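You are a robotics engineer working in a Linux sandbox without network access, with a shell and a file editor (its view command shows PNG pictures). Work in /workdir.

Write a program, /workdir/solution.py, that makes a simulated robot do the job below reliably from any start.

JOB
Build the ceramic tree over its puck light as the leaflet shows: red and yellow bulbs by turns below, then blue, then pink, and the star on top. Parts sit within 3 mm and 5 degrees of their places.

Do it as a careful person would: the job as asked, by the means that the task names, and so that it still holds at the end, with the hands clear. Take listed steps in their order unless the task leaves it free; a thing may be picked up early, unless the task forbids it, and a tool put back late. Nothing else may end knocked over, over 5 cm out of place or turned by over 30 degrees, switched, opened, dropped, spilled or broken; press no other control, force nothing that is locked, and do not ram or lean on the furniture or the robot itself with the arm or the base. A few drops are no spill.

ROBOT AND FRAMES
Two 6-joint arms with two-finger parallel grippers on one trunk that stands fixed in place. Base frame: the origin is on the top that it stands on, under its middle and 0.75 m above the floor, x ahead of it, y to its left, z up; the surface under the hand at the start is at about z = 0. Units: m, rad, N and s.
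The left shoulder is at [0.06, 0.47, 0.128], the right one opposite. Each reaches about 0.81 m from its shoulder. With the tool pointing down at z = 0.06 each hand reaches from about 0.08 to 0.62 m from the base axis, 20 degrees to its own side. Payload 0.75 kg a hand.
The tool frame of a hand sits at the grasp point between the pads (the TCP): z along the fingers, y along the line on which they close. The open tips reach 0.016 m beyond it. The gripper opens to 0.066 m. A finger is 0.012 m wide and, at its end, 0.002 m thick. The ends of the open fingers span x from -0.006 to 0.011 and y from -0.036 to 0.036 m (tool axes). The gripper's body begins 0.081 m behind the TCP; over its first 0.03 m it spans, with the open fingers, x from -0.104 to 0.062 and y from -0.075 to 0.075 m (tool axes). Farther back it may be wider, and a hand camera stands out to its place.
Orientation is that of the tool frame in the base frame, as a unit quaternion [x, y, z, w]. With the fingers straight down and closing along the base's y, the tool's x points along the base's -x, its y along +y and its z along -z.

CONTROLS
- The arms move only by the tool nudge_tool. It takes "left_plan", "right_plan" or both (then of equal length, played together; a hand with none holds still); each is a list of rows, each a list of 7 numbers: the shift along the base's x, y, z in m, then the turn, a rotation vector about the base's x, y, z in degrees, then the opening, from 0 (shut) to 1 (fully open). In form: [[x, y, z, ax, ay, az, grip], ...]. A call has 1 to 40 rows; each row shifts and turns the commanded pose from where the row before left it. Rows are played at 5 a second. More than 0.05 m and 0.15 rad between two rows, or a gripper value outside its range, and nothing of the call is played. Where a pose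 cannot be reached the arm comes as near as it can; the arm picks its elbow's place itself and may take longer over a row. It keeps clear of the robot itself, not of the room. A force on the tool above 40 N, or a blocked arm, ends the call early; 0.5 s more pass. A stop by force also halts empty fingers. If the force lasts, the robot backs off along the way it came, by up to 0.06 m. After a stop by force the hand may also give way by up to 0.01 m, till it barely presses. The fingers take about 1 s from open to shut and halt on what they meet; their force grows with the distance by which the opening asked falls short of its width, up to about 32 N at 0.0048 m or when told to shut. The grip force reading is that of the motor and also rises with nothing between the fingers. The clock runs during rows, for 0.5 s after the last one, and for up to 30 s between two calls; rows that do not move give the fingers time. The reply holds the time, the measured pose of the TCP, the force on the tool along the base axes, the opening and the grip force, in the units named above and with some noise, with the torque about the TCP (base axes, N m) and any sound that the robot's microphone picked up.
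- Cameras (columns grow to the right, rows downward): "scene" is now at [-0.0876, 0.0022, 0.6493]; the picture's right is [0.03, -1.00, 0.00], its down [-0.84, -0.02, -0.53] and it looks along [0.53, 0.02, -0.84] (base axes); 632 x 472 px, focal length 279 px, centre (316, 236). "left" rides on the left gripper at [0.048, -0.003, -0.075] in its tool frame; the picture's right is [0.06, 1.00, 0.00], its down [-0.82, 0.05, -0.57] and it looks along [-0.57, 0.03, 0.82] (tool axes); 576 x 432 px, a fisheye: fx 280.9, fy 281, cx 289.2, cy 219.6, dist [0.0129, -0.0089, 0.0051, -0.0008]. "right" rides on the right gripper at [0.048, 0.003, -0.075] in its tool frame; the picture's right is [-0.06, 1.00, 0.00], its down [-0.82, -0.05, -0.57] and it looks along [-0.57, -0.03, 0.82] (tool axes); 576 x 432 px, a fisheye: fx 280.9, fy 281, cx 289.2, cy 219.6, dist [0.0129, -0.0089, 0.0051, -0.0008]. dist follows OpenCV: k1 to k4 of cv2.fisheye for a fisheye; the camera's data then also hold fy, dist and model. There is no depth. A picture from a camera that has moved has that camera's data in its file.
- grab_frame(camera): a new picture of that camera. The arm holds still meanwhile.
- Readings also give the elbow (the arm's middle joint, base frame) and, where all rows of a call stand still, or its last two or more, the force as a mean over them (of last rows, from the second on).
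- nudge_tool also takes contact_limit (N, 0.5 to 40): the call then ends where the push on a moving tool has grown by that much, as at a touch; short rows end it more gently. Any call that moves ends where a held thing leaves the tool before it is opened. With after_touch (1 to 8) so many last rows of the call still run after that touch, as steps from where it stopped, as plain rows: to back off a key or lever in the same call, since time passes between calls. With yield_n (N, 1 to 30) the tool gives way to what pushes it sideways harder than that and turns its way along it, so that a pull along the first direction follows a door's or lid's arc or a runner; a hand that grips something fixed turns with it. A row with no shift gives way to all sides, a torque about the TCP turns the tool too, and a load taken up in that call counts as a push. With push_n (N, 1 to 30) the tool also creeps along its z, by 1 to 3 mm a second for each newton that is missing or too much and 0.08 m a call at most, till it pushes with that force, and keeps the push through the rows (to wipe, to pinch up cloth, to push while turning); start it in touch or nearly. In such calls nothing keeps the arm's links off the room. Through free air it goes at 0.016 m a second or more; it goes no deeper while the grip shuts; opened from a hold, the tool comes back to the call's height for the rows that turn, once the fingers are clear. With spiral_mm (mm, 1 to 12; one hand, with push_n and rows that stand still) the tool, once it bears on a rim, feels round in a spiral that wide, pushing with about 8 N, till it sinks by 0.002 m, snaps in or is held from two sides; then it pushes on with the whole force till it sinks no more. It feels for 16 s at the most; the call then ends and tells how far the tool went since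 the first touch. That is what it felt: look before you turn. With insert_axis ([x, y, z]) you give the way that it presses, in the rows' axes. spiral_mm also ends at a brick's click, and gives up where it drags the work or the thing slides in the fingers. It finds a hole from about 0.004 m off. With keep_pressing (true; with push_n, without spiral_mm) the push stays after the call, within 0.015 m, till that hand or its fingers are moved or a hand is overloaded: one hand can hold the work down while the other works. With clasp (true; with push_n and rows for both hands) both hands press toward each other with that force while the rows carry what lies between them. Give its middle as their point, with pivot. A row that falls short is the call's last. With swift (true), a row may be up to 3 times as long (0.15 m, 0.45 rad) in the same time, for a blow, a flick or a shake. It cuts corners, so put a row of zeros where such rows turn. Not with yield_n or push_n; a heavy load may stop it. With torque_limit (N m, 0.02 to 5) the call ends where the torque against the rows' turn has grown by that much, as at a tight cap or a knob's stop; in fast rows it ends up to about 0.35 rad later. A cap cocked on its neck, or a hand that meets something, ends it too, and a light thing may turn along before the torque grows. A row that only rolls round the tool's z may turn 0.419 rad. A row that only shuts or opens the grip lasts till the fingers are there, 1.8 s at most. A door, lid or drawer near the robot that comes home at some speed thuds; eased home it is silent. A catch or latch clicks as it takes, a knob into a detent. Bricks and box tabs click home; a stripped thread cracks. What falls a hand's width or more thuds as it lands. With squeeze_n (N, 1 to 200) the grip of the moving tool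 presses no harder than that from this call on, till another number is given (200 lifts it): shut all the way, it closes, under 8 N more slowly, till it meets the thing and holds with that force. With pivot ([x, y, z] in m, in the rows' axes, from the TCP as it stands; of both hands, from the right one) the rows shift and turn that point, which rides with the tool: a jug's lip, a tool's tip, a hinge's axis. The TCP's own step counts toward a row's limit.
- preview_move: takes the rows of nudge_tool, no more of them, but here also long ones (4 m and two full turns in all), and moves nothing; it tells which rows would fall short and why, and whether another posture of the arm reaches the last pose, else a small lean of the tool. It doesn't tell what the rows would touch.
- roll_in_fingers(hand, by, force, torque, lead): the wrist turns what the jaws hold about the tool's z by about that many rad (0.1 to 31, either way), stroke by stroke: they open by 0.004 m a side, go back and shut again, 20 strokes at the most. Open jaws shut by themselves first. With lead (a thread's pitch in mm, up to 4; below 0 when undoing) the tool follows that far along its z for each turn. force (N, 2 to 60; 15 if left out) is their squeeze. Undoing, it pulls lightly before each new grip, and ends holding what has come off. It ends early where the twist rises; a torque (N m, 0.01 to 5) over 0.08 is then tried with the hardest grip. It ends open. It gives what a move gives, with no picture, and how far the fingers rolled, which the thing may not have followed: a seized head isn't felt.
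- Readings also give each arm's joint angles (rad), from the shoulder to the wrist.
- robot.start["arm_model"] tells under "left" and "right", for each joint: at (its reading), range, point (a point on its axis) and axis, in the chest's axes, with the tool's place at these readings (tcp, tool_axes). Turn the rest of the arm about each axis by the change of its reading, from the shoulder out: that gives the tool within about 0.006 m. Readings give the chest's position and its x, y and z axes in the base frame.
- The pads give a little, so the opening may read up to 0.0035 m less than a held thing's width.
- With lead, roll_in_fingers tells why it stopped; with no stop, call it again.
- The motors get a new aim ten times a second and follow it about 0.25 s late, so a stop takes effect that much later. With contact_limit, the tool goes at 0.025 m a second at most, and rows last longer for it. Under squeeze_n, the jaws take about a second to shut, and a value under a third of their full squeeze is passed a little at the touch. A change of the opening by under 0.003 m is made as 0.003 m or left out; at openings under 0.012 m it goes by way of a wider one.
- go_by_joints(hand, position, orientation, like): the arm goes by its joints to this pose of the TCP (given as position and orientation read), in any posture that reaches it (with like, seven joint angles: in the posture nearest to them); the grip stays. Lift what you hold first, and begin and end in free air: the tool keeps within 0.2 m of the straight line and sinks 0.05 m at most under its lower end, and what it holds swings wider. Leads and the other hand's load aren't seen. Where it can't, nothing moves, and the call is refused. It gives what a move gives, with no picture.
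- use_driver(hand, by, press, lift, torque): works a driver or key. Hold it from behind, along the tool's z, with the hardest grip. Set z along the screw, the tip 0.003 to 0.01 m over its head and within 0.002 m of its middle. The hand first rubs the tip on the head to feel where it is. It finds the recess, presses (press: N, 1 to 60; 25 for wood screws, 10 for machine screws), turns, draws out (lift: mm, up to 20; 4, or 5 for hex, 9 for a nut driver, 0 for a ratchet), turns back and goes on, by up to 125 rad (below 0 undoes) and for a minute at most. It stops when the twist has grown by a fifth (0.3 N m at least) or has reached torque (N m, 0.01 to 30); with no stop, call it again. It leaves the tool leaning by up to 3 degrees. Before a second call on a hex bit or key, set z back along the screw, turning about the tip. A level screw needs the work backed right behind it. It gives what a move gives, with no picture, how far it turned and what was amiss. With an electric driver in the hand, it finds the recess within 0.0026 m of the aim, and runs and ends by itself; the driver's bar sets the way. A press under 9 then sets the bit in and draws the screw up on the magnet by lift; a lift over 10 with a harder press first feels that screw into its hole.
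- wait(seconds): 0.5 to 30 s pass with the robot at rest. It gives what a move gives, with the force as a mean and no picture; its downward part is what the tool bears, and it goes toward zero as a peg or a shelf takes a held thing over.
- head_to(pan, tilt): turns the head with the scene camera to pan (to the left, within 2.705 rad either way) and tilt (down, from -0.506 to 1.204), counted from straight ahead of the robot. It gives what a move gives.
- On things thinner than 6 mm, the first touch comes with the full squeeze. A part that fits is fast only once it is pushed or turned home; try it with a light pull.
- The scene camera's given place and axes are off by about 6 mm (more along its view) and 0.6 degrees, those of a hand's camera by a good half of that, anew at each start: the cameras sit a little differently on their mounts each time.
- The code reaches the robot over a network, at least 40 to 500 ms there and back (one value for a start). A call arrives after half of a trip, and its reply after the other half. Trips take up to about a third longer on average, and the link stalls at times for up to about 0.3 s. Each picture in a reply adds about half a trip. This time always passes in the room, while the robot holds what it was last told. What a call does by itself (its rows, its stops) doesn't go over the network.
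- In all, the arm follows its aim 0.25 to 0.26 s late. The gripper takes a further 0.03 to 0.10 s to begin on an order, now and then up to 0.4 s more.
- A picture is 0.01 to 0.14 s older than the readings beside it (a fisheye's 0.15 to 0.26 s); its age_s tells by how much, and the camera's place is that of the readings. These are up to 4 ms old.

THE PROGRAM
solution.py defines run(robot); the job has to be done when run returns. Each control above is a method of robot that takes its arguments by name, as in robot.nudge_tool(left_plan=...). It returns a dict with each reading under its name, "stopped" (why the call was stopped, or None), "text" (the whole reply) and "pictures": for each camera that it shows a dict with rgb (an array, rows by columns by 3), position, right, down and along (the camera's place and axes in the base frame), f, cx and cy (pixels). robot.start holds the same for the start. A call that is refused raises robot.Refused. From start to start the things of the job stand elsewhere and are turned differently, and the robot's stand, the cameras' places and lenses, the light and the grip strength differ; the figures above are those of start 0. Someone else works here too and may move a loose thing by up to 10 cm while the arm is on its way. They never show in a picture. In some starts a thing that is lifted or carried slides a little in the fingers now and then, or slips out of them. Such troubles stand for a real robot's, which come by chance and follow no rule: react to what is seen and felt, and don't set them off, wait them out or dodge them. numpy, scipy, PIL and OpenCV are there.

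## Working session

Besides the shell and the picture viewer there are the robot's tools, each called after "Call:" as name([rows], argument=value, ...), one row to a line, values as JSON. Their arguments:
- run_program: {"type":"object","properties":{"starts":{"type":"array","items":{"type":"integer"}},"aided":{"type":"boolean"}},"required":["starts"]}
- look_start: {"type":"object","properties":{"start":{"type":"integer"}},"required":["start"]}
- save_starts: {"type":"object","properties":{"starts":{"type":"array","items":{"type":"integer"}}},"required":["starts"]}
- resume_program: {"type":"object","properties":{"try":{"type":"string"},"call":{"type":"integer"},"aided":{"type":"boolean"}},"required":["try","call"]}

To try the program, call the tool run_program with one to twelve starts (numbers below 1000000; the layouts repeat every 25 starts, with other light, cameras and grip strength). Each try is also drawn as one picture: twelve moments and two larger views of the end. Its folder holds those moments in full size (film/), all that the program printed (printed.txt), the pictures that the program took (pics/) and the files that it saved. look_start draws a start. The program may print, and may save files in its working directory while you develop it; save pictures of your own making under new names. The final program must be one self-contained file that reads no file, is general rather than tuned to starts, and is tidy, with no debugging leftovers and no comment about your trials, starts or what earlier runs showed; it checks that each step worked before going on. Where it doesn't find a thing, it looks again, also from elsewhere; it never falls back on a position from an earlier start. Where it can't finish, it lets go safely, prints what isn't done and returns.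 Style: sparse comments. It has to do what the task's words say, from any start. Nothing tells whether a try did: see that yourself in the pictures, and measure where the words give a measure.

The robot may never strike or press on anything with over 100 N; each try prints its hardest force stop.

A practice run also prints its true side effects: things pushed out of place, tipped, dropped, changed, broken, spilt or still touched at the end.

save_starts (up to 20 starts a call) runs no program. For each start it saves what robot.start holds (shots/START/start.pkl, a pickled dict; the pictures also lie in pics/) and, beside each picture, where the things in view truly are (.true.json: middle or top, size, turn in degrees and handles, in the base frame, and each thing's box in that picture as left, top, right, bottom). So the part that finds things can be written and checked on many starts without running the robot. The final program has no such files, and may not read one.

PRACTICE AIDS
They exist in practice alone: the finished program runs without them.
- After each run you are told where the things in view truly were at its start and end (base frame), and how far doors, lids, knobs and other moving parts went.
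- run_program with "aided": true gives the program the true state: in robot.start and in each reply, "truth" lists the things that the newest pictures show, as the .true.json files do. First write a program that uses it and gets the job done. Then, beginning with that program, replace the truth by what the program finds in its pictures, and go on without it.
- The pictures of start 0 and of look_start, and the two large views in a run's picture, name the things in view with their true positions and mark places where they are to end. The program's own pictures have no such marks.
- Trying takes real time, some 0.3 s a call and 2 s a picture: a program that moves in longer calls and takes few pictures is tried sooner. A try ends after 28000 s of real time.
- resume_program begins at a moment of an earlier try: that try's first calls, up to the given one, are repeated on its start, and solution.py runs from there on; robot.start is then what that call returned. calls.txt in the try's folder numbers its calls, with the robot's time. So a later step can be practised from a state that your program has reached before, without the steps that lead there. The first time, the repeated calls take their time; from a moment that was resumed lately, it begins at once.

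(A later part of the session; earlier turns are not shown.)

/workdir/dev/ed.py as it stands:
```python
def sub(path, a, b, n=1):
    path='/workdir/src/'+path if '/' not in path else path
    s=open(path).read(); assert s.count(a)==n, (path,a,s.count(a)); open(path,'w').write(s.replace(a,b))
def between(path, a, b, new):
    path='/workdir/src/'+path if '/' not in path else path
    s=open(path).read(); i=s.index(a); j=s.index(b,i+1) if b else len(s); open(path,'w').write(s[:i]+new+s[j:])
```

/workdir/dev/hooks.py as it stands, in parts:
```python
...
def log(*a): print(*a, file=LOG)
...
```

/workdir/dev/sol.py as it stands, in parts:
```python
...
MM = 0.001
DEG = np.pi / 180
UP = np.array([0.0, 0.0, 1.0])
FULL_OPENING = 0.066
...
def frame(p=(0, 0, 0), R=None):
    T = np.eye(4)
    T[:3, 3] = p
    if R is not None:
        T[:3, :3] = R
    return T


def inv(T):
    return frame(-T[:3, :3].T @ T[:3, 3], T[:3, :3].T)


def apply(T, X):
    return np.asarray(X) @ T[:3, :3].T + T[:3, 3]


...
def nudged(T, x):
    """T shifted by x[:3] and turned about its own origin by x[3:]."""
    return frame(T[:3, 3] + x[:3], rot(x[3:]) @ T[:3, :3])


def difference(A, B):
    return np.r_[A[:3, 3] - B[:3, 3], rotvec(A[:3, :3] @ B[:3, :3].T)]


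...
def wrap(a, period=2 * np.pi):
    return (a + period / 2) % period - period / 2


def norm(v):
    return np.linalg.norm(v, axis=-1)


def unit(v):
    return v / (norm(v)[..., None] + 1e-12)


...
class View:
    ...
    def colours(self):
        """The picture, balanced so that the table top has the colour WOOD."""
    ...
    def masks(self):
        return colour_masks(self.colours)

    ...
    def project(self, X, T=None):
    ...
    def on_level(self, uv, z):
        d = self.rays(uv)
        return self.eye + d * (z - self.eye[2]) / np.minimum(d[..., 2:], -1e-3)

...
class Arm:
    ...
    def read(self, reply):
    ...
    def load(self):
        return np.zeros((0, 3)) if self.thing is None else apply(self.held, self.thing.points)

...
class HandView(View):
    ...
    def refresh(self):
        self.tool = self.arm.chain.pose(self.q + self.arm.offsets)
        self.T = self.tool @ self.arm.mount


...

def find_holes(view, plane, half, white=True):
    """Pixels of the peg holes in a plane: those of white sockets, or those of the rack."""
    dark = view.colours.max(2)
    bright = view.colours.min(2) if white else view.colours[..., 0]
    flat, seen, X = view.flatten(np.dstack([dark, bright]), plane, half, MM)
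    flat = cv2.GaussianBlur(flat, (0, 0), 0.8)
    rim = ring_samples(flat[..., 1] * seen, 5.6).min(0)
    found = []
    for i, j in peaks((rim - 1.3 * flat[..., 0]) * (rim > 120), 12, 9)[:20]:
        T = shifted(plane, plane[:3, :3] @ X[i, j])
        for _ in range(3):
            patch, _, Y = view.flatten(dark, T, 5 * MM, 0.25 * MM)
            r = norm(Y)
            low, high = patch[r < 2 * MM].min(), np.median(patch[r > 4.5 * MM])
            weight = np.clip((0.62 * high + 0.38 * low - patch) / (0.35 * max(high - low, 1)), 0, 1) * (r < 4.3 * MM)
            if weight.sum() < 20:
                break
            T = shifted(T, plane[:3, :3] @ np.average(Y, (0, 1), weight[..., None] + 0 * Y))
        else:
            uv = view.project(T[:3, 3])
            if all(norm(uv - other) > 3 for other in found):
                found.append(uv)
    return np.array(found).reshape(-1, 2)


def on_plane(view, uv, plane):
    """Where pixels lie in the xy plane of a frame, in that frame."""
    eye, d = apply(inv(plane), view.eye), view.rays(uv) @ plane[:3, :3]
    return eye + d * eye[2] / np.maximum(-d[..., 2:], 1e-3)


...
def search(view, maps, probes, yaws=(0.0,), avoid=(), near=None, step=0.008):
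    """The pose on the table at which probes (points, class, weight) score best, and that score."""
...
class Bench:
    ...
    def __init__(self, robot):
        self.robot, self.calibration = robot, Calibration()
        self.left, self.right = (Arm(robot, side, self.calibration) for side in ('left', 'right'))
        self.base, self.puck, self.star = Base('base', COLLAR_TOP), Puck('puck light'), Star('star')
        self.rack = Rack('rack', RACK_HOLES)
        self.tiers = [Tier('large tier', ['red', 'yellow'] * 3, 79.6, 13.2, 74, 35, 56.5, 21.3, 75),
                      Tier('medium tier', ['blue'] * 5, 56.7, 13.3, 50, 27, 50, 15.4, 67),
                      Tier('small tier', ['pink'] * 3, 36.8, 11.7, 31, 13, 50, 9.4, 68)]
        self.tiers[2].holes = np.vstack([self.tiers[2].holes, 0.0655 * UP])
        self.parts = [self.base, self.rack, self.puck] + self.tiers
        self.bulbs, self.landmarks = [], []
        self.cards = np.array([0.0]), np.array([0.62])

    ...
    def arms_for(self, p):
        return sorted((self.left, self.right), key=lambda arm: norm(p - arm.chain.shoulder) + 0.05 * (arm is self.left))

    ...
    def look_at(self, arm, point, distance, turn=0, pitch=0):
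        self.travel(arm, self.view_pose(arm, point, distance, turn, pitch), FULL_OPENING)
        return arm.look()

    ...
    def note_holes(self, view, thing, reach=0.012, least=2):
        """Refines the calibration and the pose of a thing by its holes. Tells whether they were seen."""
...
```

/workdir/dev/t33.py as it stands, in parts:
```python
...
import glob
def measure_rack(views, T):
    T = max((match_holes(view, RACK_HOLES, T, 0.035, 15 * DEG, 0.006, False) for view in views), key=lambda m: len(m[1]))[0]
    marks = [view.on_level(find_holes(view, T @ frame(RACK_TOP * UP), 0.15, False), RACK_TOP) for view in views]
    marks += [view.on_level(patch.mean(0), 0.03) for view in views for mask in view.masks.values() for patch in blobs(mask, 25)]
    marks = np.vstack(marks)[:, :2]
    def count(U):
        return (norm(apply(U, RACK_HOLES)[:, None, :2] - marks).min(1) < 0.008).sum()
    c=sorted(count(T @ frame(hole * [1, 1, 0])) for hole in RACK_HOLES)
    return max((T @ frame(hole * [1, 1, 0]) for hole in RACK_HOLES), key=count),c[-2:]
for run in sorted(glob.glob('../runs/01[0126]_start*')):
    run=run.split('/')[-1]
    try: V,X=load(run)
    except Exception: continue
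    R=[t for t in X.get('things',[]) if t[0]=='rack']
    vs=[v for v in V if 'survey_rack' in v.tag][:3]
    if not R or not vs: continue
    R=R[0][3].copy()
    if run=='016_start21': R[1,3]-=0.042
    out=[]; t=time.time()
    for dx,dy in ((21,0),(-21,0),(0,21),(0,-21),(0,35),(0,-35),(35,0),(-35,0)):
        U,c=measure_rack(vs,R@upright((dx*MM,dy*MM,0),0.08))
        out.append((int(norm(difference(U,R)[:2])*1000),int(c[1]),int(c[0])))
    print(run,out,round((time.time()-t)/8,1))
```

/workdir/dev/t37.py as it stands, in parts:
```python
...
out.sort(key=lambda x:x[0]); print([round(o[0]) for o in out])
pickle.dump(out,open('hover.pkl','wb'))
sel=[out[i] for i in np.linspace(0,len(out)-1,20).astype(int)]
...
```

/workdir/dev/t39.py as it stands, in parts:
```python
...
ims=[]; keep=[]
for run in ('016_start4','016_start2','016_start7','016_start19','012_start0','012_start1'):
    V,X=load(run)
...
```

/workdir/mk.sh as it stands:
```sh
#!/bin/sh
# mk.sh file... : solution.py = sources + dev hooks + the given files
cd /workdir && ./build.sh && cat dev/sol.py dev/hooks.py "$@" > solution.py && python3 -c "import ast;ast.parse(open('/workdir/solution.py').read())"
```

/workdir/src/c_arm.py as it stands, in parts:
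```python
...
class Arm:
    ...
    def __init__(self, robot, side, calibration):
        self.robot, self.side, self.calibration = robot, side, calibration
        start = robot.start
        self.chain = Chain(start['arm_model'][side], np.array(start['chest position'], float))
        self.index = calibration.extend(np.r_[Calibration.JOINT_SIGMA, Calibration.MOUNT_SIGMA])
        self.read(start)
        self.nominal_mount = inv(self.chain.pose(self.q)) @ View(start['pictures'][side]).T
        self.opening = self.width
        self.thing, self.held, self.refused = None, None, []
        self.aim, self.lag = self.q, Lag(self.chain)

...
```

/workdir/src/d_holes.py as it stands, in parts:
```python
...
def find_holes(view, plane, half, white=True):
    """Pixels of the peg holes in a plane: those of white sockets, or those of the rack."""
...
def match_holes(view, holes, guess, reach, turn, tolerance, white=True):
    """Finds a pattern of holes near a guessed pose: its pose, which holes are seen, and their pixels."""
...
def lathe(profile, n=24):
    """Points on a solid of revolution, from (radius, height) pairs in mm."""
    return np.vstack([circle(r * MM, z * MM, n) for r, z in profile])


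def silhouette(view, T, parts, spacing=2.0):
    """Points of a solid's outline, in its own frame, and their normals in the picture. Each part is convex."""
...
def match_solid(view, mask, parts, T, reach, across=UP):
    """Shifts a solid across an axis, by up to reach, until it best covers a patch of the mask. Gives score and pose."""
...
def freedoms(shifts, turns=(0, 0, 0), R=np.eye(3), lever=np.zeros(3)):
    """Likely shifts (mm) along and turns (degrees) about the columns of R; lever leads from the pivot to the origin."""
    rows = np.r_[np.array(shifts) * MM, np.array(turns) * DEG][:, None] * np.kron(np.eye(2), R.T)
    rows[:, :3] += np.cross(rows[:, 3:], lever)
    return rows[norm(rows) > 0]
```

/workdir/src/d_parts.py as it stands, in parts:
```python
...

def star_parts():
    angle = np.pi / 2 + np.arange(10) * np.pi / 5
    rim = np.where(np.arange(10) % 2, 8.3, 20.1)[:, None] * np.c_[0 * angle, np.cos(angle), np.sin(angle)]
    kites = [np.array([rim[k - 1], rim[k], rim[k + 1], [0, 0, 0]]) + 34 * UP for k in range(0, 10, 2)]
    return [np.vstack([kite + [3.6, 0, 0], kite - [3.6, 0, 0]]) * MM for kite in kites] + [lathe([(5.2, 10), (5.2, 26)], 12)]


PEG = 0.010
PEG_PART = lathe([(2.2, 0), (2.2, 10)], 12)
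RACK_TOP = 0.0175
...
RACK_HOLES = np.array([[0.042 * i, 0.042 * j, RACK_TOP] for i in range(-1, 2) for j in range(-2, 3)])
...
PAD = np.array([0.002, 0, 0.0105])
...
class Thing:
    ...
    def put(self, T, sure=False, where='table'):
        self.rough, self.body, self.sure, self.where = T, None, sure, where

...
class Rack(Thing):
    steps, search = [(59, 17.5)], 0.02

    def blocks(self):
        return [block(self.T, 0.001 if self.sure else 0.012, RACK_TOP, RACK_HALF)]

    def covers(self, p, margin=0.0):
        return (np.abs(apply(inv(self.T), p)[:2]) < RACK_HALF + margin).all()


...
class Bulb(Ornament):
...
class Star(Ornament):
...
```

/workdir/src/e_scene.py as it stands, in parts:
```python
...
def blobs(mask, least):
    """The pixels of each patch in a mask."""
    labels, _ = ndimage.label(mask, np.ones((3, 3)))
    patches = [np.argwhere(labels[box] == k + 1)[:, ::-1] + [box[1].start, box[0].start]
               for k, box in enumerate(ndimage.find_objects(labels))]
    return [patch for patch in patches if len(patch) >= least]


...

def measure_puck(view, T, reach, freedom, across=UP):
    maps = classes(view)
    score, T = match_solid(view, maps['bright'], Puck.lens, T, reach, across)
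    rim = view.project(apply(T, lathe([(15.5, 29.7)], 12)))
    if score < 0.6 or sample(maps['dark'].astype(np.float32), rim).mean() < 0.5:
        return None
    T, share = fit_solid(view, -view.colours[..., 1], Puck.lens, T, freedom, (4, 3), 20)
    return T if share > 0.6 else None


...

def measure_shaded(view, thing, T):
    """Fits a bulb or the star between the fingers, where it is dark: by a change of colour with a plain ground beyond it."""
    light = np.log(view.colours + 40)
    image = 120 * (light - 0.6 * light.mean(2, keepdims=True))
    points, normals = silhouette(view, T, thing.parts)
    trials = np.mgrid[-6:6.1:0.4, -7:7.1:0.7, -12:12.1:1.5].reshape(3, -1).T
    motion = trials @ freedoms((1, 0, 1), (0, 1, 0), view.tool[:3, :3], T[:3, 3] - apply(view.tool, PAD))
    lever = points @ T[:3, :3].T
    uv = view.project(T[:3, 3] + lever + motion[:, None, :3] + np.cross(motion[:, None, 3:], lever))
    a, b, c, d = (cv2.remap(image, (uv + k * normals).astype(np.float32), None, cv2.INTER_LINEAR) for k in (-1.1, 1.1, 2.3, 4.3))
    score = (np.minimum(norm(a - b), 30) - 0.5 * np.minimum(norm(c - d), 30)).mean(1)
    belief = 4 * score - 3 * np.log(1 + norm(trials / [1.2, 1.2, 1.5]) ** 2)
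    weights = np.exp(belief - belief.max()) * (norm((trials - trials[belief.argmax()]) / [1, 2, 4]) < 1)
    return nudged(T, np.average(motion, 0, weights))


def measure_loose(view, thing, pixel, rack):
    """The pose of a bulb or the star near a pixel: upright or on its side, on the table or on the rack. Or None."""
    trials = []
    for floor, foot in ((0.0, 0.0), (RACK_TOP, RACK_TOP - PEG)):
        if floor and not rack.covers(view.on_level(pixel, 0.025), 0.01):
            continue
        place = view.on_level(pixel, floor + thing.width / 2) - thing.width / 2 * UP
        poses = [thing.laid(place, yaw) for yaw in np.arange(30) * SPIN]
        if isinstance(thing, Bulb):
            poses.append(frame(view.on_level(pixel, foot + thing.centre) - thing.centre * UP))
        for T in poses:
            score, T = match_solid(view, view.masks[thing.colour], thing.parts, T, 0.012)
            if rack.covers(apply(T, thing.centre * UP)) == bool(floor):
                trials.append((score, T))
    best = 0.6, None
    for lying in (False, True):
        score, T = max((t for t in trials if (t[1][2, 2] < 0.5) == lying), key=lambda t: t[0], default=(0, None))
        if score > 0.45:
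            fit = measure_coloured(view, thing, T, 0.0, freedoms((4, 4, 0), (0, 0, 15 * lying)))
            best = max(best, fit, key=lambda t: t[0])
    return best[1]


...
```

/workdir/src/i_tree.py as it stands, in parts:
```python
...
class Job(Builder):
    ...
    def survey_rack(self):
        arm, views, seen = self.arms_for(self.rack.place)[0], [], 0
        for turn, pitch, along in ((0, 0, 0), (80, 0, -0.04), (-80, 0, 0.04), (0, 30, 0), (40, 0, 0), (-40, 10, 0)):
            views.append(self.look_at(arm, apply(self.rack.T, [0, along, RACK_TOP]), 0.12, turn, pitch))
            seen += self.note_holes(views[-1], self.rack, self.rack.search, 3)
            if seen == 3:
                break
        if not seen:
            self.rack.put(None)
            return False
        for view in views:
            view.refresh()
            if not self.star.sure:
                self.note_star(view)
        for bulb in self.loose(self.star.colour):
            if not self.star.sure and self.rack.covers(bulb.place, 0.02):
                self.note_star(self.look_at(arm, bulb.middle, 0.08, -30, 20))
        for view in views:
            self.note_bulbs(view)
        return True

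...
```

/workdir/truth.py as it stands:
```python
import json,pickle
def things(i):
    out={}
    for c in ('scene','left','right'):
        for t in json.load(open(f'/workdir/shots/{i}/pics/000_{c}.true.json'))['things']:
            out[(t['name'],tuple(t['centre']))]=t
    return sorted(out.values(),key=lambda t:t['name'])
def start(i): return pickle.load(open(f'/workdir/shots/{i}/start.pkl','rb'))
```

Call:
run_program(starts=[0])

```text
start 0: the program crashed; ended at 0 s after 1 calls; force stops 0; side effects: none; picture: runs/018_start0/film.png
truly, at the start (base frame, m): puck light middle [0.191, -0.08, 0.018], turned 66.0 degrees; large tree tier middle [0.265, 0.294, 0.038], turned -111.0 degrees; red peg bulb middle [0.155, -0.265, 0.019], turned -27.0 degrees; yellow peg bulb middle [0.265, -0.369, 0.026], turned -90.0 degrees; red peg bulb middle [0.223, -0.201, 0.026], turned -90.0 degrees; yellow peg bulb middle [0.425, -0.279, 0.019], turned 86.0 degrees; red peg bulb middle [0.265, -0.243, 0.026], turned -90.0 degrees; yellow peg bulb middle [0.267, -0.148, 0.019], turned 176.0 degrees; medium tree tier middle [0.42, 0.092, 0.034], turned -82.0 degrees; blue peg bulb middle [0.223, -0.243, 0.026], turned -90.0 degrees; blue peg bulb middle [0.265, -0.327, 0.026], turned -90.0 degrees; blue peg bulb middle [0.487, -0.291, 0.019], turned -43.0 degrees; blue peg bulb middle [0.265, -0.201, 0.026], turned -90.0 degrees; blue peg bulb middle [0.313, -0.458, 0.019], turned 1.0 degrees; small tree tier middle [0.457, -0.14, 0.034], turned 8.0 degrees; pink peg bulb middle [0.402, -0.234, 0.019], turned 164.0 degrees
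truly, at the end (base frame, m): puck light middle [0.191, -0.08, 0.018], turned 66.0 degrees; large tree tier middle [0.265, 0.294, 0.038], turned -111.0 degrees; red peg bulb middle [0.155, -0.265, 0.019], turned -27.0 degrees; yellow peg bulb middle [0.265, -0.369, 0.026], turned -90.0 degrees; red peg bulb middle [0.223, -0.201, 0.026], turned -90.0 degrees; yellow peg bulb middle [0.425, -0.279, 0.019], turned 86.0 degrees; red peg bulb middle [0.265, -0.243, 0.026], turned -90.0 degrees; yellow peg bulb middle [0.267, -0.148, 0.019], turned 176.0 degrees; medium tree tier middle [0.42, 0.092, 0.034], turned -82.0 degrees; blue peg bulb middle [0.223, -0.243, 0.026], turned -90.0 degrees; blue peg bulb middle [0.265, -0.327, 0.026], turned -90.0 degrees; blue peg bulb middle [0.487, -0.291, 0.019], turned -43.0 degrees; blue peg bulb middle [0.265, -0.201, 0.026], turned -90.0 degrees; blue peg bulb middle [0.313, -0.458, 0.019], turned 1.0 degrees; small tree tier middle [0.457, -0.14, 0.034], turned 8.0 degrees; pink peg bulb middle [0.402, -0.234, 0.019], turned 164.0 degrees
Traceback (most recent call last):
  File "solution.py", line 2168, in run
    arm.move(tool_pose(sh + 0.2 * heading(1.0) + 0.15 * UP, 1.0, -0.2))
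    ~~~~~~~~^^^^^^^^^^^^^^^^^^^^^^^^^^^^^^^^^^^^^^^^^^^^^^^^^^^^^^^^^^^
  File "solution.py", line 633, in move
    self.follow(self.path(poses, stride), **options)
    ~~~~~~~~~~~^^^^^^^^^^^^^^^^^^^^^^^^^^^^^^^^^^^^^
  File "solution.py", line 2144, in _followed
    try: _follow(self, path, *a, **k)
         ~~~~~~~^^^^^^^^^^^^^^^^^^^^^
  File "solution.py", line 604, in follow
    if not self.allows(path):
           ~~~~~~~~~~~^^^^^^
  File "solution.py", line 587, in allows
    text = self.robot.preview_move(**{self.side + '_plan': self.rows(aims, False)})['text']
           ~~~~~~~~~~~~~~~~~~~~~~~^^^^^^^^^^^^^^^^^^^^^^^^^^^^^^^^^^^^^^^^^^^^^^^^^
Refused: 1.0015151515151515 is not a number from 0 to 1
```

```bash
cd /workdir/dev; python3 - <<'EOF'
from ed import *
sub('c_arm.py',"        self.opening = self.width\n","        self.opening = min(self.width, FULL_OPENING)\n")
EOF
cd ..; ./mk.sh dev/exp7.py
```

```text
(no output)
```

Call:
run_program(starts=[0])

```text
start 0: the program ran to its end; ended at 142 s after 293 calls; force stops 0; side effects: none; picture: runs/019_start0/film.png
truly, at the start (base frame, m): puck light middle [0.191, -0.08, 0.018], turned 66.0 degrees; large tree tier middle [0.265, 0.294, 0.038], turned -111.0 degrees; red peg bulb middle [0.155, -0.265, 0.019], turned -27.0 degrees; yellow peg bulb middle [0.265, -0.369, 0.026], turned -90.0 degrees; red peg bulb middle [0.223, -0.201, 0.026], turned -90.0 degrees; yellow peg bulb middle [0.425, -0.279, 0.019], turned 86.0 degrees; red peg bulb middle [0.265, -0.243, 0.026], turned -90.0 degrees; yellow peg bulb middle [0.267, -0.148, 0.019], turned 176.0 degrees; medium tree tier middle [0.42, 0.092, 0.034], turned -82.0 degrees; blue peg bulb middle [0.223, -0.243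, 0.026], turned -90.0 degrees; blue peg bulb middle [0.265, -0.327, 0.026], turned -90.0 degrees; blue peg bulb middle [0.487, -0.291, 0.019], turned -43.0 degrees; blue peg bulb middle [0.265, -0.201, 0.026], turned -90.0 degrees; blue peg bulb middle [0.313, -0.458, 0.019], turned 1.0 degrees; small tree tier middle [0.457, -0.14, 0.034], turned 8.0 degrees; pink peg bulb middle [0.402, -0.234, 0.019], turned 164.0 degrees
truly, at the end (base frame, m): puck light middle [0.191, -0.08, 0.018], turned 66.0 degrees; large tree tier middle [0.265, 0.294, 0.038], turned -111.0 degrees; red peg bulb middle [0.155, -0.265, 0.019], turned -27.0 degrees; yellow peg bulb middle [0.265, -0.369, 0.026], turned -90.0 degrees; red peg bulb middle [0.223, -0.201, 0.026], turned -90.0 degrees; yellow peg bulb middle [0.425, -0.279, 0.019], turned 86.0 degrees; red peg bulb middle [0.265, -0.243, 0.026], turned -90.0 degrees; yellow peg bulb middle [0.267, -0.148, 0.019], turned 176.0 degrees; medium tree tier middle [0.42, 0.092, 0.034], turned -82.0 degrees; blue peg bulb middle [0.223, -0.243, 0.026], turned -90.0 degrees; blue peg bulb middle [0.265, -0.327, 0.026], turned -90.0 degrees; blue peg bulb middle [0.265, -0.201, 0.026], turned -90.0 degrees; blue peg bulb middle [0.313, -0.458, 0.019], turned 1.0 degrees; small tree tier middle [0.457, -0.14, 0.034], turned 8.0 degrees; pink peg bulb middle [0.402, -0.234, 0.019], turned 164.0 degrees; pink peg bulb middle [0.223, -0.285, 0.026], turned -90.0 degrees
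w 0.028 az 64 h 20 turns -30..40
-12  141  137  130  123  119  125  130  133
-20  134  128  120  116  113  116  122  127
-28  127  123  119  115  112  110  114  121
-36  125  121  117  114  111  109  112  116
-45  123  119  116  112  109  108  111  114
-55  122  118  115  112  108  107  110  113
w 0.028 az 64 h 16 turns -30..40
-12  141  137  130  124  120  125  130  133
-20  135  128  121  116  112  116  122  127
-28  127  122  118  114  110  109  114  121
-36  124  120  116  112  108  107  109  115
-45  122  118  114  110  107 <105  108  111
-55  119  115  111  107 <105 <105 <105  109
w 0.028 az 64 h 25 turns -30..40
-12  139  134  127  121  117  124  130  133
-20  132  125  120  117  115  115  122  127
-28  125  123  120  117  114  112  116  120
-36  125  122  119  116  113  112  115  118
-45  124  122  119  115  112  111  114  118
-55  124  121  119  115  113  112  115  117
w 0.028 az 49 h 20 turns -30..40
-12  141  139  133  128  125  130  135  141
-20  138  131  126  123  120  124  127  133
-28  132  128  125  121  119  122  125  129
-36  130  127  124  120  118  120  125  127
-45  129  126  122  119  117  119  122  127
-55  128  124  121  118  115  118  122  124
w 0.028 az 32 h 20 turns -30..40
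-12  141  135  129  126  131  136  141  141
-20  132  127  122  120  124  128  134  141
-28  129  125  122  119  123  126  130  133
-36  128  123  120  118  121  125  128  132
-45  126  122  119  117  119  123  127  130
-55  125  121  118  115  119  122  125  128
w 0.02 az 64 h 20 turns -30..40
-12  139  135  129  123  119  122  127  130
-20  132  126  120  115  113  114  119  124
-28  124  120  117  115  112  110  113  117
-36  121  119  116  113  110  109  112  115
-45  120  117  115  112  109  108  109  113
-55  118  116  113  110  108  106  109  111
right hand would fall short: row 1 (row 1: the arm would meet the robot's body; short by 0.04 m and 0.0 rad; no clear posture reaches the last pose from here)
```

```bash
cd /workdir/dev; cat > t43.py <<'EOF'
import re,glob,numpy as np
np.set_printoptions(precision=2,suppress=True,linewidth=190)
R=[]
for f in sorted(glob.glob('/workdir/runs/016_start[247]*/log.txt')):
    L=open(f).read().split('\n')
    for i,l in enumerate(L):
        if 'install/fit_ornament' in l and 'fit' in L[i+1]:
            m=re.search(r'fit (.*) ([\d.]+) \[(.*)\]',L[i+1]); d=np.array(m[3].split(),float); R.append((float(m[2]),np.hypot(*d[:2]),d[5]))
R=np.array(R); print(np.sort(R[:,0])); print(np.sort(R[:,1])); print(R[R[:,2]!=0])
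EOF
python3 t43.py
cat > t44.py <<'EOF'
from h import *
import sol
src=open('sol.py').read(); s=src[src.index('def find_holes'):src.index('def on_plane')].replace('def find_holes','def find2').replace("dark = view.colours.max(2)","dark = np.where(sum(view.masks.values()), 255, view.colours.min(2)).astype(np.float32)")
exec(s)
H=pickle.load(open('hover.pkl','rb')); out=[]
for a,run,v,T,n,k in H:
    r=[]
    for f in (find_holes,find2):
        uv=f(v,T,0.02); p=on_plane(v,uv,T) if len(uv) else np.zeros((0,3))
        r.append(p)
    d=unit((T[:3,3]-v.eye)*[1,1,0])@T[:3,:3]
    print(round(a),n[:3],[len(p) for p in r],[np.round(p[norm(p).argmin()]@np.array([d,np.cross(UP,d)]).T*1000,1)[:2] if len(p) else None for p in r])
V,X=load('016_start19'); v=V[47]; T=[t[3] for t in X['things'] if t[0]=='large tier'][0]@frame(0.0132*UP)
for f in (find_holes,find2): print(np.round(on_plane(v,f(v,T,0.095),T)*1000,1))
EOF
python3 t44.py | cut -c1-100
```

```text
[0.56 0.6  0.61 0.61 0.62 0.62 0.63 0.63 0.63 0.63 0.64 0.64 0.65 0.65 0.65 0.66 0.67 0.67 0.68 0.68 0.68 0.68 0.69 0.69 0.69 0.69 0.7  0.7  0.7  0.71 0.71 0.71 0.71 0.71 0.72 0.72 0.73
 0.73 0.74 0.74 0.74 0.74 0.75 0.75 0.75 0.76 0.76 0.76 0.76 0.77 0.77 0.78 0.79 0.82]
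[0.14 0.2  0.2  0.22 0.28 0.32 0.36 0.36 0.5  0.5  0.51 0.54 0.54 0.54 0.54 0.57 0.61 0.64 0.67 0.7  0.8  0.85 0.85 0.9  0.92 0.92 0.95 0.98 0.99 1.   1.02 1.08 1.1  1.12 1.14 1.14 1.17
 1.22 1.3  1.35 1.36 1.4  1.48 1.62 1.62 1.65 1.75 1.8  1.84 1.87 1.98 2.12 2.19 2.34]
[[ 0.76  1.8  -0.5 ]
 [ 0.75  0.64 -0.3 ]]
6 med [1, 1] [array([ 0. , -0.2]), array([-0. , -0.2])]
10 med [0, 0] [None, None]
12 med [0, 1] [None, array([0.7, 0.4])]
12 lar [0, 0] [None, None]
17 lar [1, 1] [array([-1. ,  0.5]), array([-1. ,  0.5])]
17 lar [1, 1] [array([0. , 0.2]), array([0. , 0.2])]
17 med [1, 1] [array([0.8, 0.1]), array([0.8, 0.2])]
17 med [1, 1] [array([-0.9, -1.9]), array([-0.9, -1.9])]
17 lar [1, 1] [array([0.9, 0.7]), array([0.9, 0.7])]
17 lar [1, 1] [array([0.2, 0.9]), array([0. , 0.9])]
18 med [1, 1] [array([-0.4,  0. ]), array([-0.6,  0. ])]
18 lar [1, 1] [array([-1. , -0.5]), array([-1.1, -0.5])]
18 sma [1, 1] [array([0.2, 0.6]), array([0.2, 0.6])]
18 lar [1, 1] [array([ 0.5, -0.3]), array([ 0.2, -0.4])]
18 lar [1, 1] [array([-0. ,  1.1]), array([-0.1,  1.1])]
18 lar [1, 1] [array([-1.2,  0. ]), array([-1.2,  0. ])]
18 med [1, 1] [array([0.7, 0.6]), array([0.7, 0.6])]
18 med [1, 1] [array([0.5, 0.6]), array([0.5, 0.6])]
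18 lar [1, 1] [array([ 0.3, -0.3]), array([ 0.3, -0.3])]
18 med [1, 1] [array([0.7, 0.5]), array([0.7, 0.5])]
18 med [1, 1] [array([ 0.4, -0.2]), array([ 0.3, -0.2])]
18 med [1, 1] [array([0.3, 0.4]), array([0.3, 0.3])]
19 med [1, 1] [array([-0.3,  0.2]), array([-0.4,  0.2])]
19 sma [1, 1] [array([0.7, 0.1]), array([0.7, 0. ])]
19 lar [1, 1] [array([0.5, 0.2]), array([0.4, 0.2])]
19 sma [1, 1] [array([-0.2, -0.4]), array([-0.2, -0.4])]
19 sma [1, 1] [array([ 0.1, -1. ]), array([ 0.1, -1.1])]
19 lar [1, 1] [array([-0.9,  0.5]), array([-1.1,  0.5])]
20 med [1, 1] [array([-0.2, -0.8]), array([-0.2, -0.7])]
20 lar [1, 1] [array([-0.9, -0.4]), array([-0.9, -0.4])]
20 lar [1, 1] [array([-0.1,  0. ]), array([-0.2,  0. ])]
20 sma [1, 1] [array([0.6, 0.2]), array([0.6, 0.2])]
21 sma [1, 1] [array([ 0.4, -0.2]), array([ 0.4, -0.2])]
21 lar [1, 1] [array([ 0.2, -1.4]), array([ 0.2, -1.5])]
21 med [1, 1] [array([ 0.2, -0.2]), array([ 0.2, -0.2])]
21 med [1, 1] [array([1.2, 0.1]), array([1.2, 0. ])]
21 lar [1, 1] [array([-1. , -1.8]), array([-1. , -1.8])]
21 lar [1, 1] [array([-0.1, -1.8]), array([-0.1, -1.8])]
21 med [1, 1] [array([ 0.7, -0.4]), array([ 0.6, -0.4])]
21 lar [1, 1] [array([-0.3,  0.5]), array([-0.4,  0.5])]
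22 sma [1, 1] [array([ 0.2, -0.1]), array([ 0.2, -0.1])]
22 lar [1, 1] [array([0.1, 0.1]), array([0.1, 0.1])]
22 med [1, 1] [array([ 0.2, -0.6]), array([ 0.2, -0.7])]
22 lar [1, 1] [array([-0.3, -1.4]), array([-0.4, -1.4])]
23 sma [1, 1] [array([0.3, 0.3]), array([0.4, 0.3])]
23 med [0, 0] [None, None]
23 sma [1, 1] [array([-0.2,  0. ]), array([-0.2,  0. ])]
23 sma [0, 0] [None, None]
25 sma [1, 1] [array([1.3, 0.8]), array([1.2, 0.8])]
26 lar [1, 1] [array([ 0.2, -0.1]), array([ 0.2, -0.1])]
26 lar [1, 1] [array([-0.6,  0.6]), array([-0.6,  0.6])]
27 sma [0, 0] [None, None]
27 lar [1, 1] [array([0. , 0.1]), array([0. , 0.1])]
28 med [1, 1] [array([-0.4, -0.3]), array([-0.4, -0.4])]
37 lar [1, 1] [array([-0.5,  0.3]), array([-0.5,  0.3])]
[[-85.6  18.1   0. ]]
[[-85.6  18.2   0. ]
 [-54.8 -63.6   0. ]]
```

```bash
cd /workdir/dev; cp -r ../src ../src_016; python3 - <<'EOF'
from ed import *
# holes: see-through
sub('d_holes.py',"""    dark = view.colours.max(2)
    bright = view.colours.min(2) if white else view.colours[..., 0]
""","""    if white:
        bright = view.colours.min(2)
        dark = np.where(sum(view.masks.values()), np.float32(255), bright)
    else:
        bright, dark = view.colours[..., 0], view.colours.max(2)
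""")
# rack
sub('e_scene.py',"def measure_puck(",'''def measure_rack(views, T):
    """The pose near T at which the most holes of the rack are seen, empty or with something in them."""
    T = max((match_holes(view, RACK_HOLES, T, 0.035, 15 * DEG, 0.006, False) for view in views), key=lambda m: len(m[1]))[0]
    marks = [view.on_level(find_holes(view, T @ frame(RACK_TOP * UP), 0.15, False), RACK_TOP) for view in views]
    marks += [view.on_level(patch.mean(0), 0.03) for view in views for mask in view.masks.values() for patch in blobs(mask, 25)]
    marks = np.vstack(marks)[:, :2]

    def agreement(pose):
        misses = norm(apply(pose, RACK_HOLES)[:, None, :2] - marks).min(1, initial=1.0)
        return np.clip(2 - misses / 0.005, 0, 1).sum()

    return max((T @ frame(hole * [1, 1, 0]) for hole in RACK_HOLES), key=agreement)


def measure_turn(view, tier, bulbs):
    """How far a tier has turned on its seat, by its empty sockets or else by its bulbs."""
    plane, ring = tier.T @ frame(tier.sockets[0, 2] * UP), norm(tier.sockets[0, :2])

    def turns(marks):
        return [wrap(np.arctan2(p[1], p[0]), tier.symmetry) for p in marks if abs(norm(p[:2]) - ring) < 0.0025]

    found = turns(on_plane(view, find_holes(view, plane, ring + 0.012), plane))
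    if not found:
        fits = [match_solid(view, view.masks[bulb.colour], bulb.parts, bulb.T, 0.014) for bulb in bulbs]
        found = turns(apply(inv(plane), T[:3, 3]) for score, T in fits if score > 0.6) + [0.0]
    return np.median(found)


def measure_puck(''')
between('i_tree.py',"        arm, views, seen = self.arms_for(self.rack.place)[0], [], 0","        for view in views:\n            view.refresh()","""        arm = self.arms_for(self.rack.place)[0]
        views = [self.look_at(arm, apply(self.rack.T, [0, along, RACK_TOP]), 0.12, turn)
                 for turn, along in ((0, 0), (80, -0.04), (-80, 0.04))]
        self.rack.put(measure_rack(views, self.rack.T))
        if sum(self.note_holes(view, self.rack, least=3) for view in views) < 2:
            self.rack.put(None)
            return False
""")
sub('d_parts.py',"    steps, search = [(59, 17.5)], 0.02\n","    steps = [(59, 17.5)]\n")
# star creases
between('d_parts.py',"def star_parts():","PEG = 0.010","""STAR_CORNERS = np.array([[0, -np.sin(k * np.pi / 5), np.cos(k * np.pi / 5)] for k in range(10)]) * np.tile([20.2, 8.5], 5)[:, None] * MM
STAR_CENTRE = 0.034 * UP


def star_parts():
    kites = [np.vstack([STAR_CORNERS[[k - 1, k, k + 1]], 0 * UP]) + STAR_CENTRE for k in range(0, 10, 2)]
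    return [np.vstack([kite + [0.0036, 0, 0], kite - [0.0036, 0, 0]]) for kite in kites] + [lathe([(5.2, 10), (5.2, 26)], 12)]


""")
between('e_scene.py',"def measure_shaded(","def measure_loose(",'''def creases(view, T):
    """Points on the star's corners that face the camera, and their normals in the picture."""
    facing = unit(STAR_CORNERS) @ unit(apply(inv(T), view.eye) - STAR_CENTRE) > 0.6
    points = (STAR_CORNERS[facing, None] + STAR_CENTRE + np.linspace(-2.5, 2.5, 10)[:, None] * [MM, 0, 0]).reshape(-1, 3)
    along = unit(view.project(apply(T, points + [MM, 0, 0])) - view.project(apply(T, points)))
    return points, along[:, ::-1] * [1, -1]


def measure_shaded(view, thing, T):
    """Fits a bulb or the star between the fingers, where it is dark: by a change of colour with a plain ground beyond it."""
    light = np.log(view.colours + 40)
    image = 120 * (light - 0.6 * light.mean(2, keepdims=True))
    points, normals = silhouette(view, T, thing.parts)
    outer = np.ones(len(points))
    if isinstance(thing, Star):
        inner = creases(view, T)
        points, normals, outer = np.vstack([points, inner[0]]), np.vstack([normals, inner[1]]), np.r_[outer, 0 * inner[0][:, 0]]
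    freedom = freedoms((1, 0, 1), (0, 1, 0), view.tool[:3, :3], T[:3, 3] - apply(view.tool, PAD))
    lever, best = points @ T[:3, :3].T, np.zeros(3)
    for steps in (np.mgrid[-7:7.1:0.5, -8.4:8.5:0.7, -12:12.1:1.5], np.mgrid[-1:1.1:0.2, -2:2.1:0.4, -3.5:3.6:0.5]):
        trials = best + steps.reshape(3, -1).T
        motion = trials @ freedom
        uv = view.project(T[:3, 3] + lever + motion[:, None, :3] + np.cross(motion[:, None, 3:], lever))
        a, b, c, d = (cv2.remap(image, (uv + k * normals).astype(np.float32), None, cv2.INTER_LINEAR) for k in (-1.1, 1.1, 2.3, 4.3))
        score = (np.minimum(norm(a - b), 30) - 0.5 * outer * np.minimum(norm(c - d), 30)).sum(1)
        belief = score / 25 - 3 * np.log(1 + norm(trials / [1.2, 1.2, 1.5]) ** 2)
        best = np.average(trials, 0, np.exp(belief - belief.max()) * (norm((trials - trials[belief.argmax()]) / [1, 2, 4]) < 1))
    return nudged(T, best @ freedom)


''')
EOF
cd ..; ./build.sh; cd dev; cat > t45.py <<'EOF'
from h import *
import importlib.util
src=open('../src_016/e_scene.py').read(); exec(src[src.index('def measure_shaded'):src.index('def measure_loose')].replace('def measure_shaded','def old'))
np.set_printoptions(precision=1,suppress=True)
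for run in ('016_start4','016_start2','016_start7','016_start19','012_start0','012_start1'):
    V,X=load(run)
    for n,v in enumerate(V):
        if v.thing=='star' or v.thing and 'bulb' in v.thing and run in('016_start4','016_start7'):
            th=Star('star') if v.thing=='star' else Bulb('red'); T=v.tool@v.held; o=[]
            for f in (old,measure_shaded):
                t=time.time(); U=f(v,th,T); d=difference(inv(v.tool)@U,v.held); o.append(np.r_[d[[0,2]]*1000,np.degrees(d[4])])
            print(run,n,v.thing,len(silhouette(v,T,th.parts)[0]),o,round(time.time()-t,1))
EOF
python3 t45.py
```

```text
016_start4 33 red bulb 74 [array([ 0.3, -0.4,  0.2]), array([ 0.3, -0.2,  0.5])] 0.2
016_start4 36 yellow bulb 100 [array([ 0.5, -0.3,  0.1]), array([ 0.5, -0.3,  0.2])] 0.2
016_start4 39 red bulb 73 [array([-0., -0.,  0.]), array([-0. , -0. ,  0.1])] 0.1
016_start4 42 yellow bulb 73 [array([ 0.8, -1.3,  1.3]), array([ 0.6, -0.9,  1.2])] 0.1
016_start4 45 red bulb 73 [array([ 0.8, -0.4,  0.6]), array([ 0.7, -0.3,  0.6])] 0.1
016_start4 48 yellow bulb 73 [array([ 0.6, -0.3,  1. ]), array([ 0.5, -0.4,  0.7])] 0.1
016_start4 64 blue bulb 62 [array([ 2.9, -1.6, -1. ]), array([ 2.5, -0.6, -1.1])] 0.1
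016_start4 67 blue bulb 74 [array([0.9, 0.1, 0.4]), array([0.9, 0.2, 0.5])] 0.1
016_start4 70 blue bulb 73 [array([ 0.4, -0.3,  0.3]), array([ 0.5, -0.3,  0.4])] 0.1
016_start4 73 blue bulb 73 [array([ 0.5, -0.3,  0.4]), array([ 0.5, -0.3,  0.5])] 0.1
016_start4 76 blue bulb 74 [array([ 0.8, -0.5,  1.3]), array([ 0.7, -0.4,  1. ])] 0.1
016_start4 89 pink bulb 72 [array([ 1.1, -1.5,  1.8]), array([ 1.1, -1.3,  1.7])] 0.1
016_start4 92 pink bulb 74 [array([ 0.5, -1.3,  0.5]), array([ 0.4, -0.9,  0.8])] 0.2
016_start4 95 pink bulb 74 [array([ 0.5, -0.2,  1.1]), array([ 0.6, -0.3,  0.8])] 0.1
016_start4 100 star 51 [array([-2.2,  6.5, -8.2]), array([2.6, 4.6, 3.3])] 0.2
016_start2 103 star 77 [array([-0.2, -0.7, -0.5]), array([ 0. , -1. , -0.2])] 0.2
016_start7 33 red bulb 63 [array([ 0.5, -0.5,  0.4]), array([ 0.4, -0.2,  0.6])] 0.1
016_start7 36 yellow bulb 61 [array([ 0.1, -2.3, -2.3]), array([ 0.1, -0.6, -0.7])] 0.1
016_start7 39 red bulb 64 [array([ 0.8, -0.7,  1.2]), array([ 0.6, -0.5,  1. ])] 0.1
016_start7 42 yellow bulb 78 [array([ 0.1, -0.2,  0.2]), array([ 0.1, -0.2,  0.2])] 0.1
016_start7 45 red bulb 63 [array([-0.2, -0.2,  0.1]), array([-0.1, -0.3,  0. ])] 0.1
016_start7 48 yellow bulb 63 [array([ 1.3, -0.3,  1.1]), array([ 1.1, -0.2,  0.8])] 0.1
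016_start7 63 blue bulb 62 [array([ 1.2, -1.3, -1.6]), array([ 1.1, -1. , -1.4])] 0.1
016_start7 66 blue bulb 63 [array([ 0.5, -0. ,  0.2]), array([0.4, 0. , 0.1])] 0.1
016_start7 69 blue bulb 62 [array([ 0.3, -0.6,  0.3]), array([ 0.2, -0.4,  0.3])] 0.1
016_start7 72 blue bulb 63 [array([ 0.8, -0.9,  0.3]), array([ 0.7, -0.4,  0.6])] 0.1
016_start7 75 blue bulb 62 [array([ 0.8, -0.7,  0.9]), array([ 0.7, -0.5,  0.8])] 0.1
016_start7 96 pink bulb 63 [array([ 0.7, -0.3,  1. ]), array([ 0.5, -0.2,  0.7])] 0.1
016_start7 99 pink bulb 63 [array([ 0.8, -0.5,  1. ]), array([ 0.6, -0.3,  0.8])] 0.1
016_start7 102 pink bulb 63 [array([ 0.5, -0.1,  1. ]), array([ 0.4, -0.1,  0.8])] 0.1
016_start7 107 star 62 [array([ 0. , -0.3,  0.2]), array([ 0.1, -0.2,  0.5])] 0.2
016_start19 106 star 51 [array([-0.6, -0.5, -0.4]), array([-0.4, -0.3,  0.3])] 0.2
012_start0 95 star 82 [array([-0.1, -0.3, -0. ]), array([-0.1, -0.2, -0.2])] 0.2
012_start1 94 star 84 [array([ 0.3, -1.2, -0. ]), array([ 0.3, -1.1,  0. ])] 0.3
```

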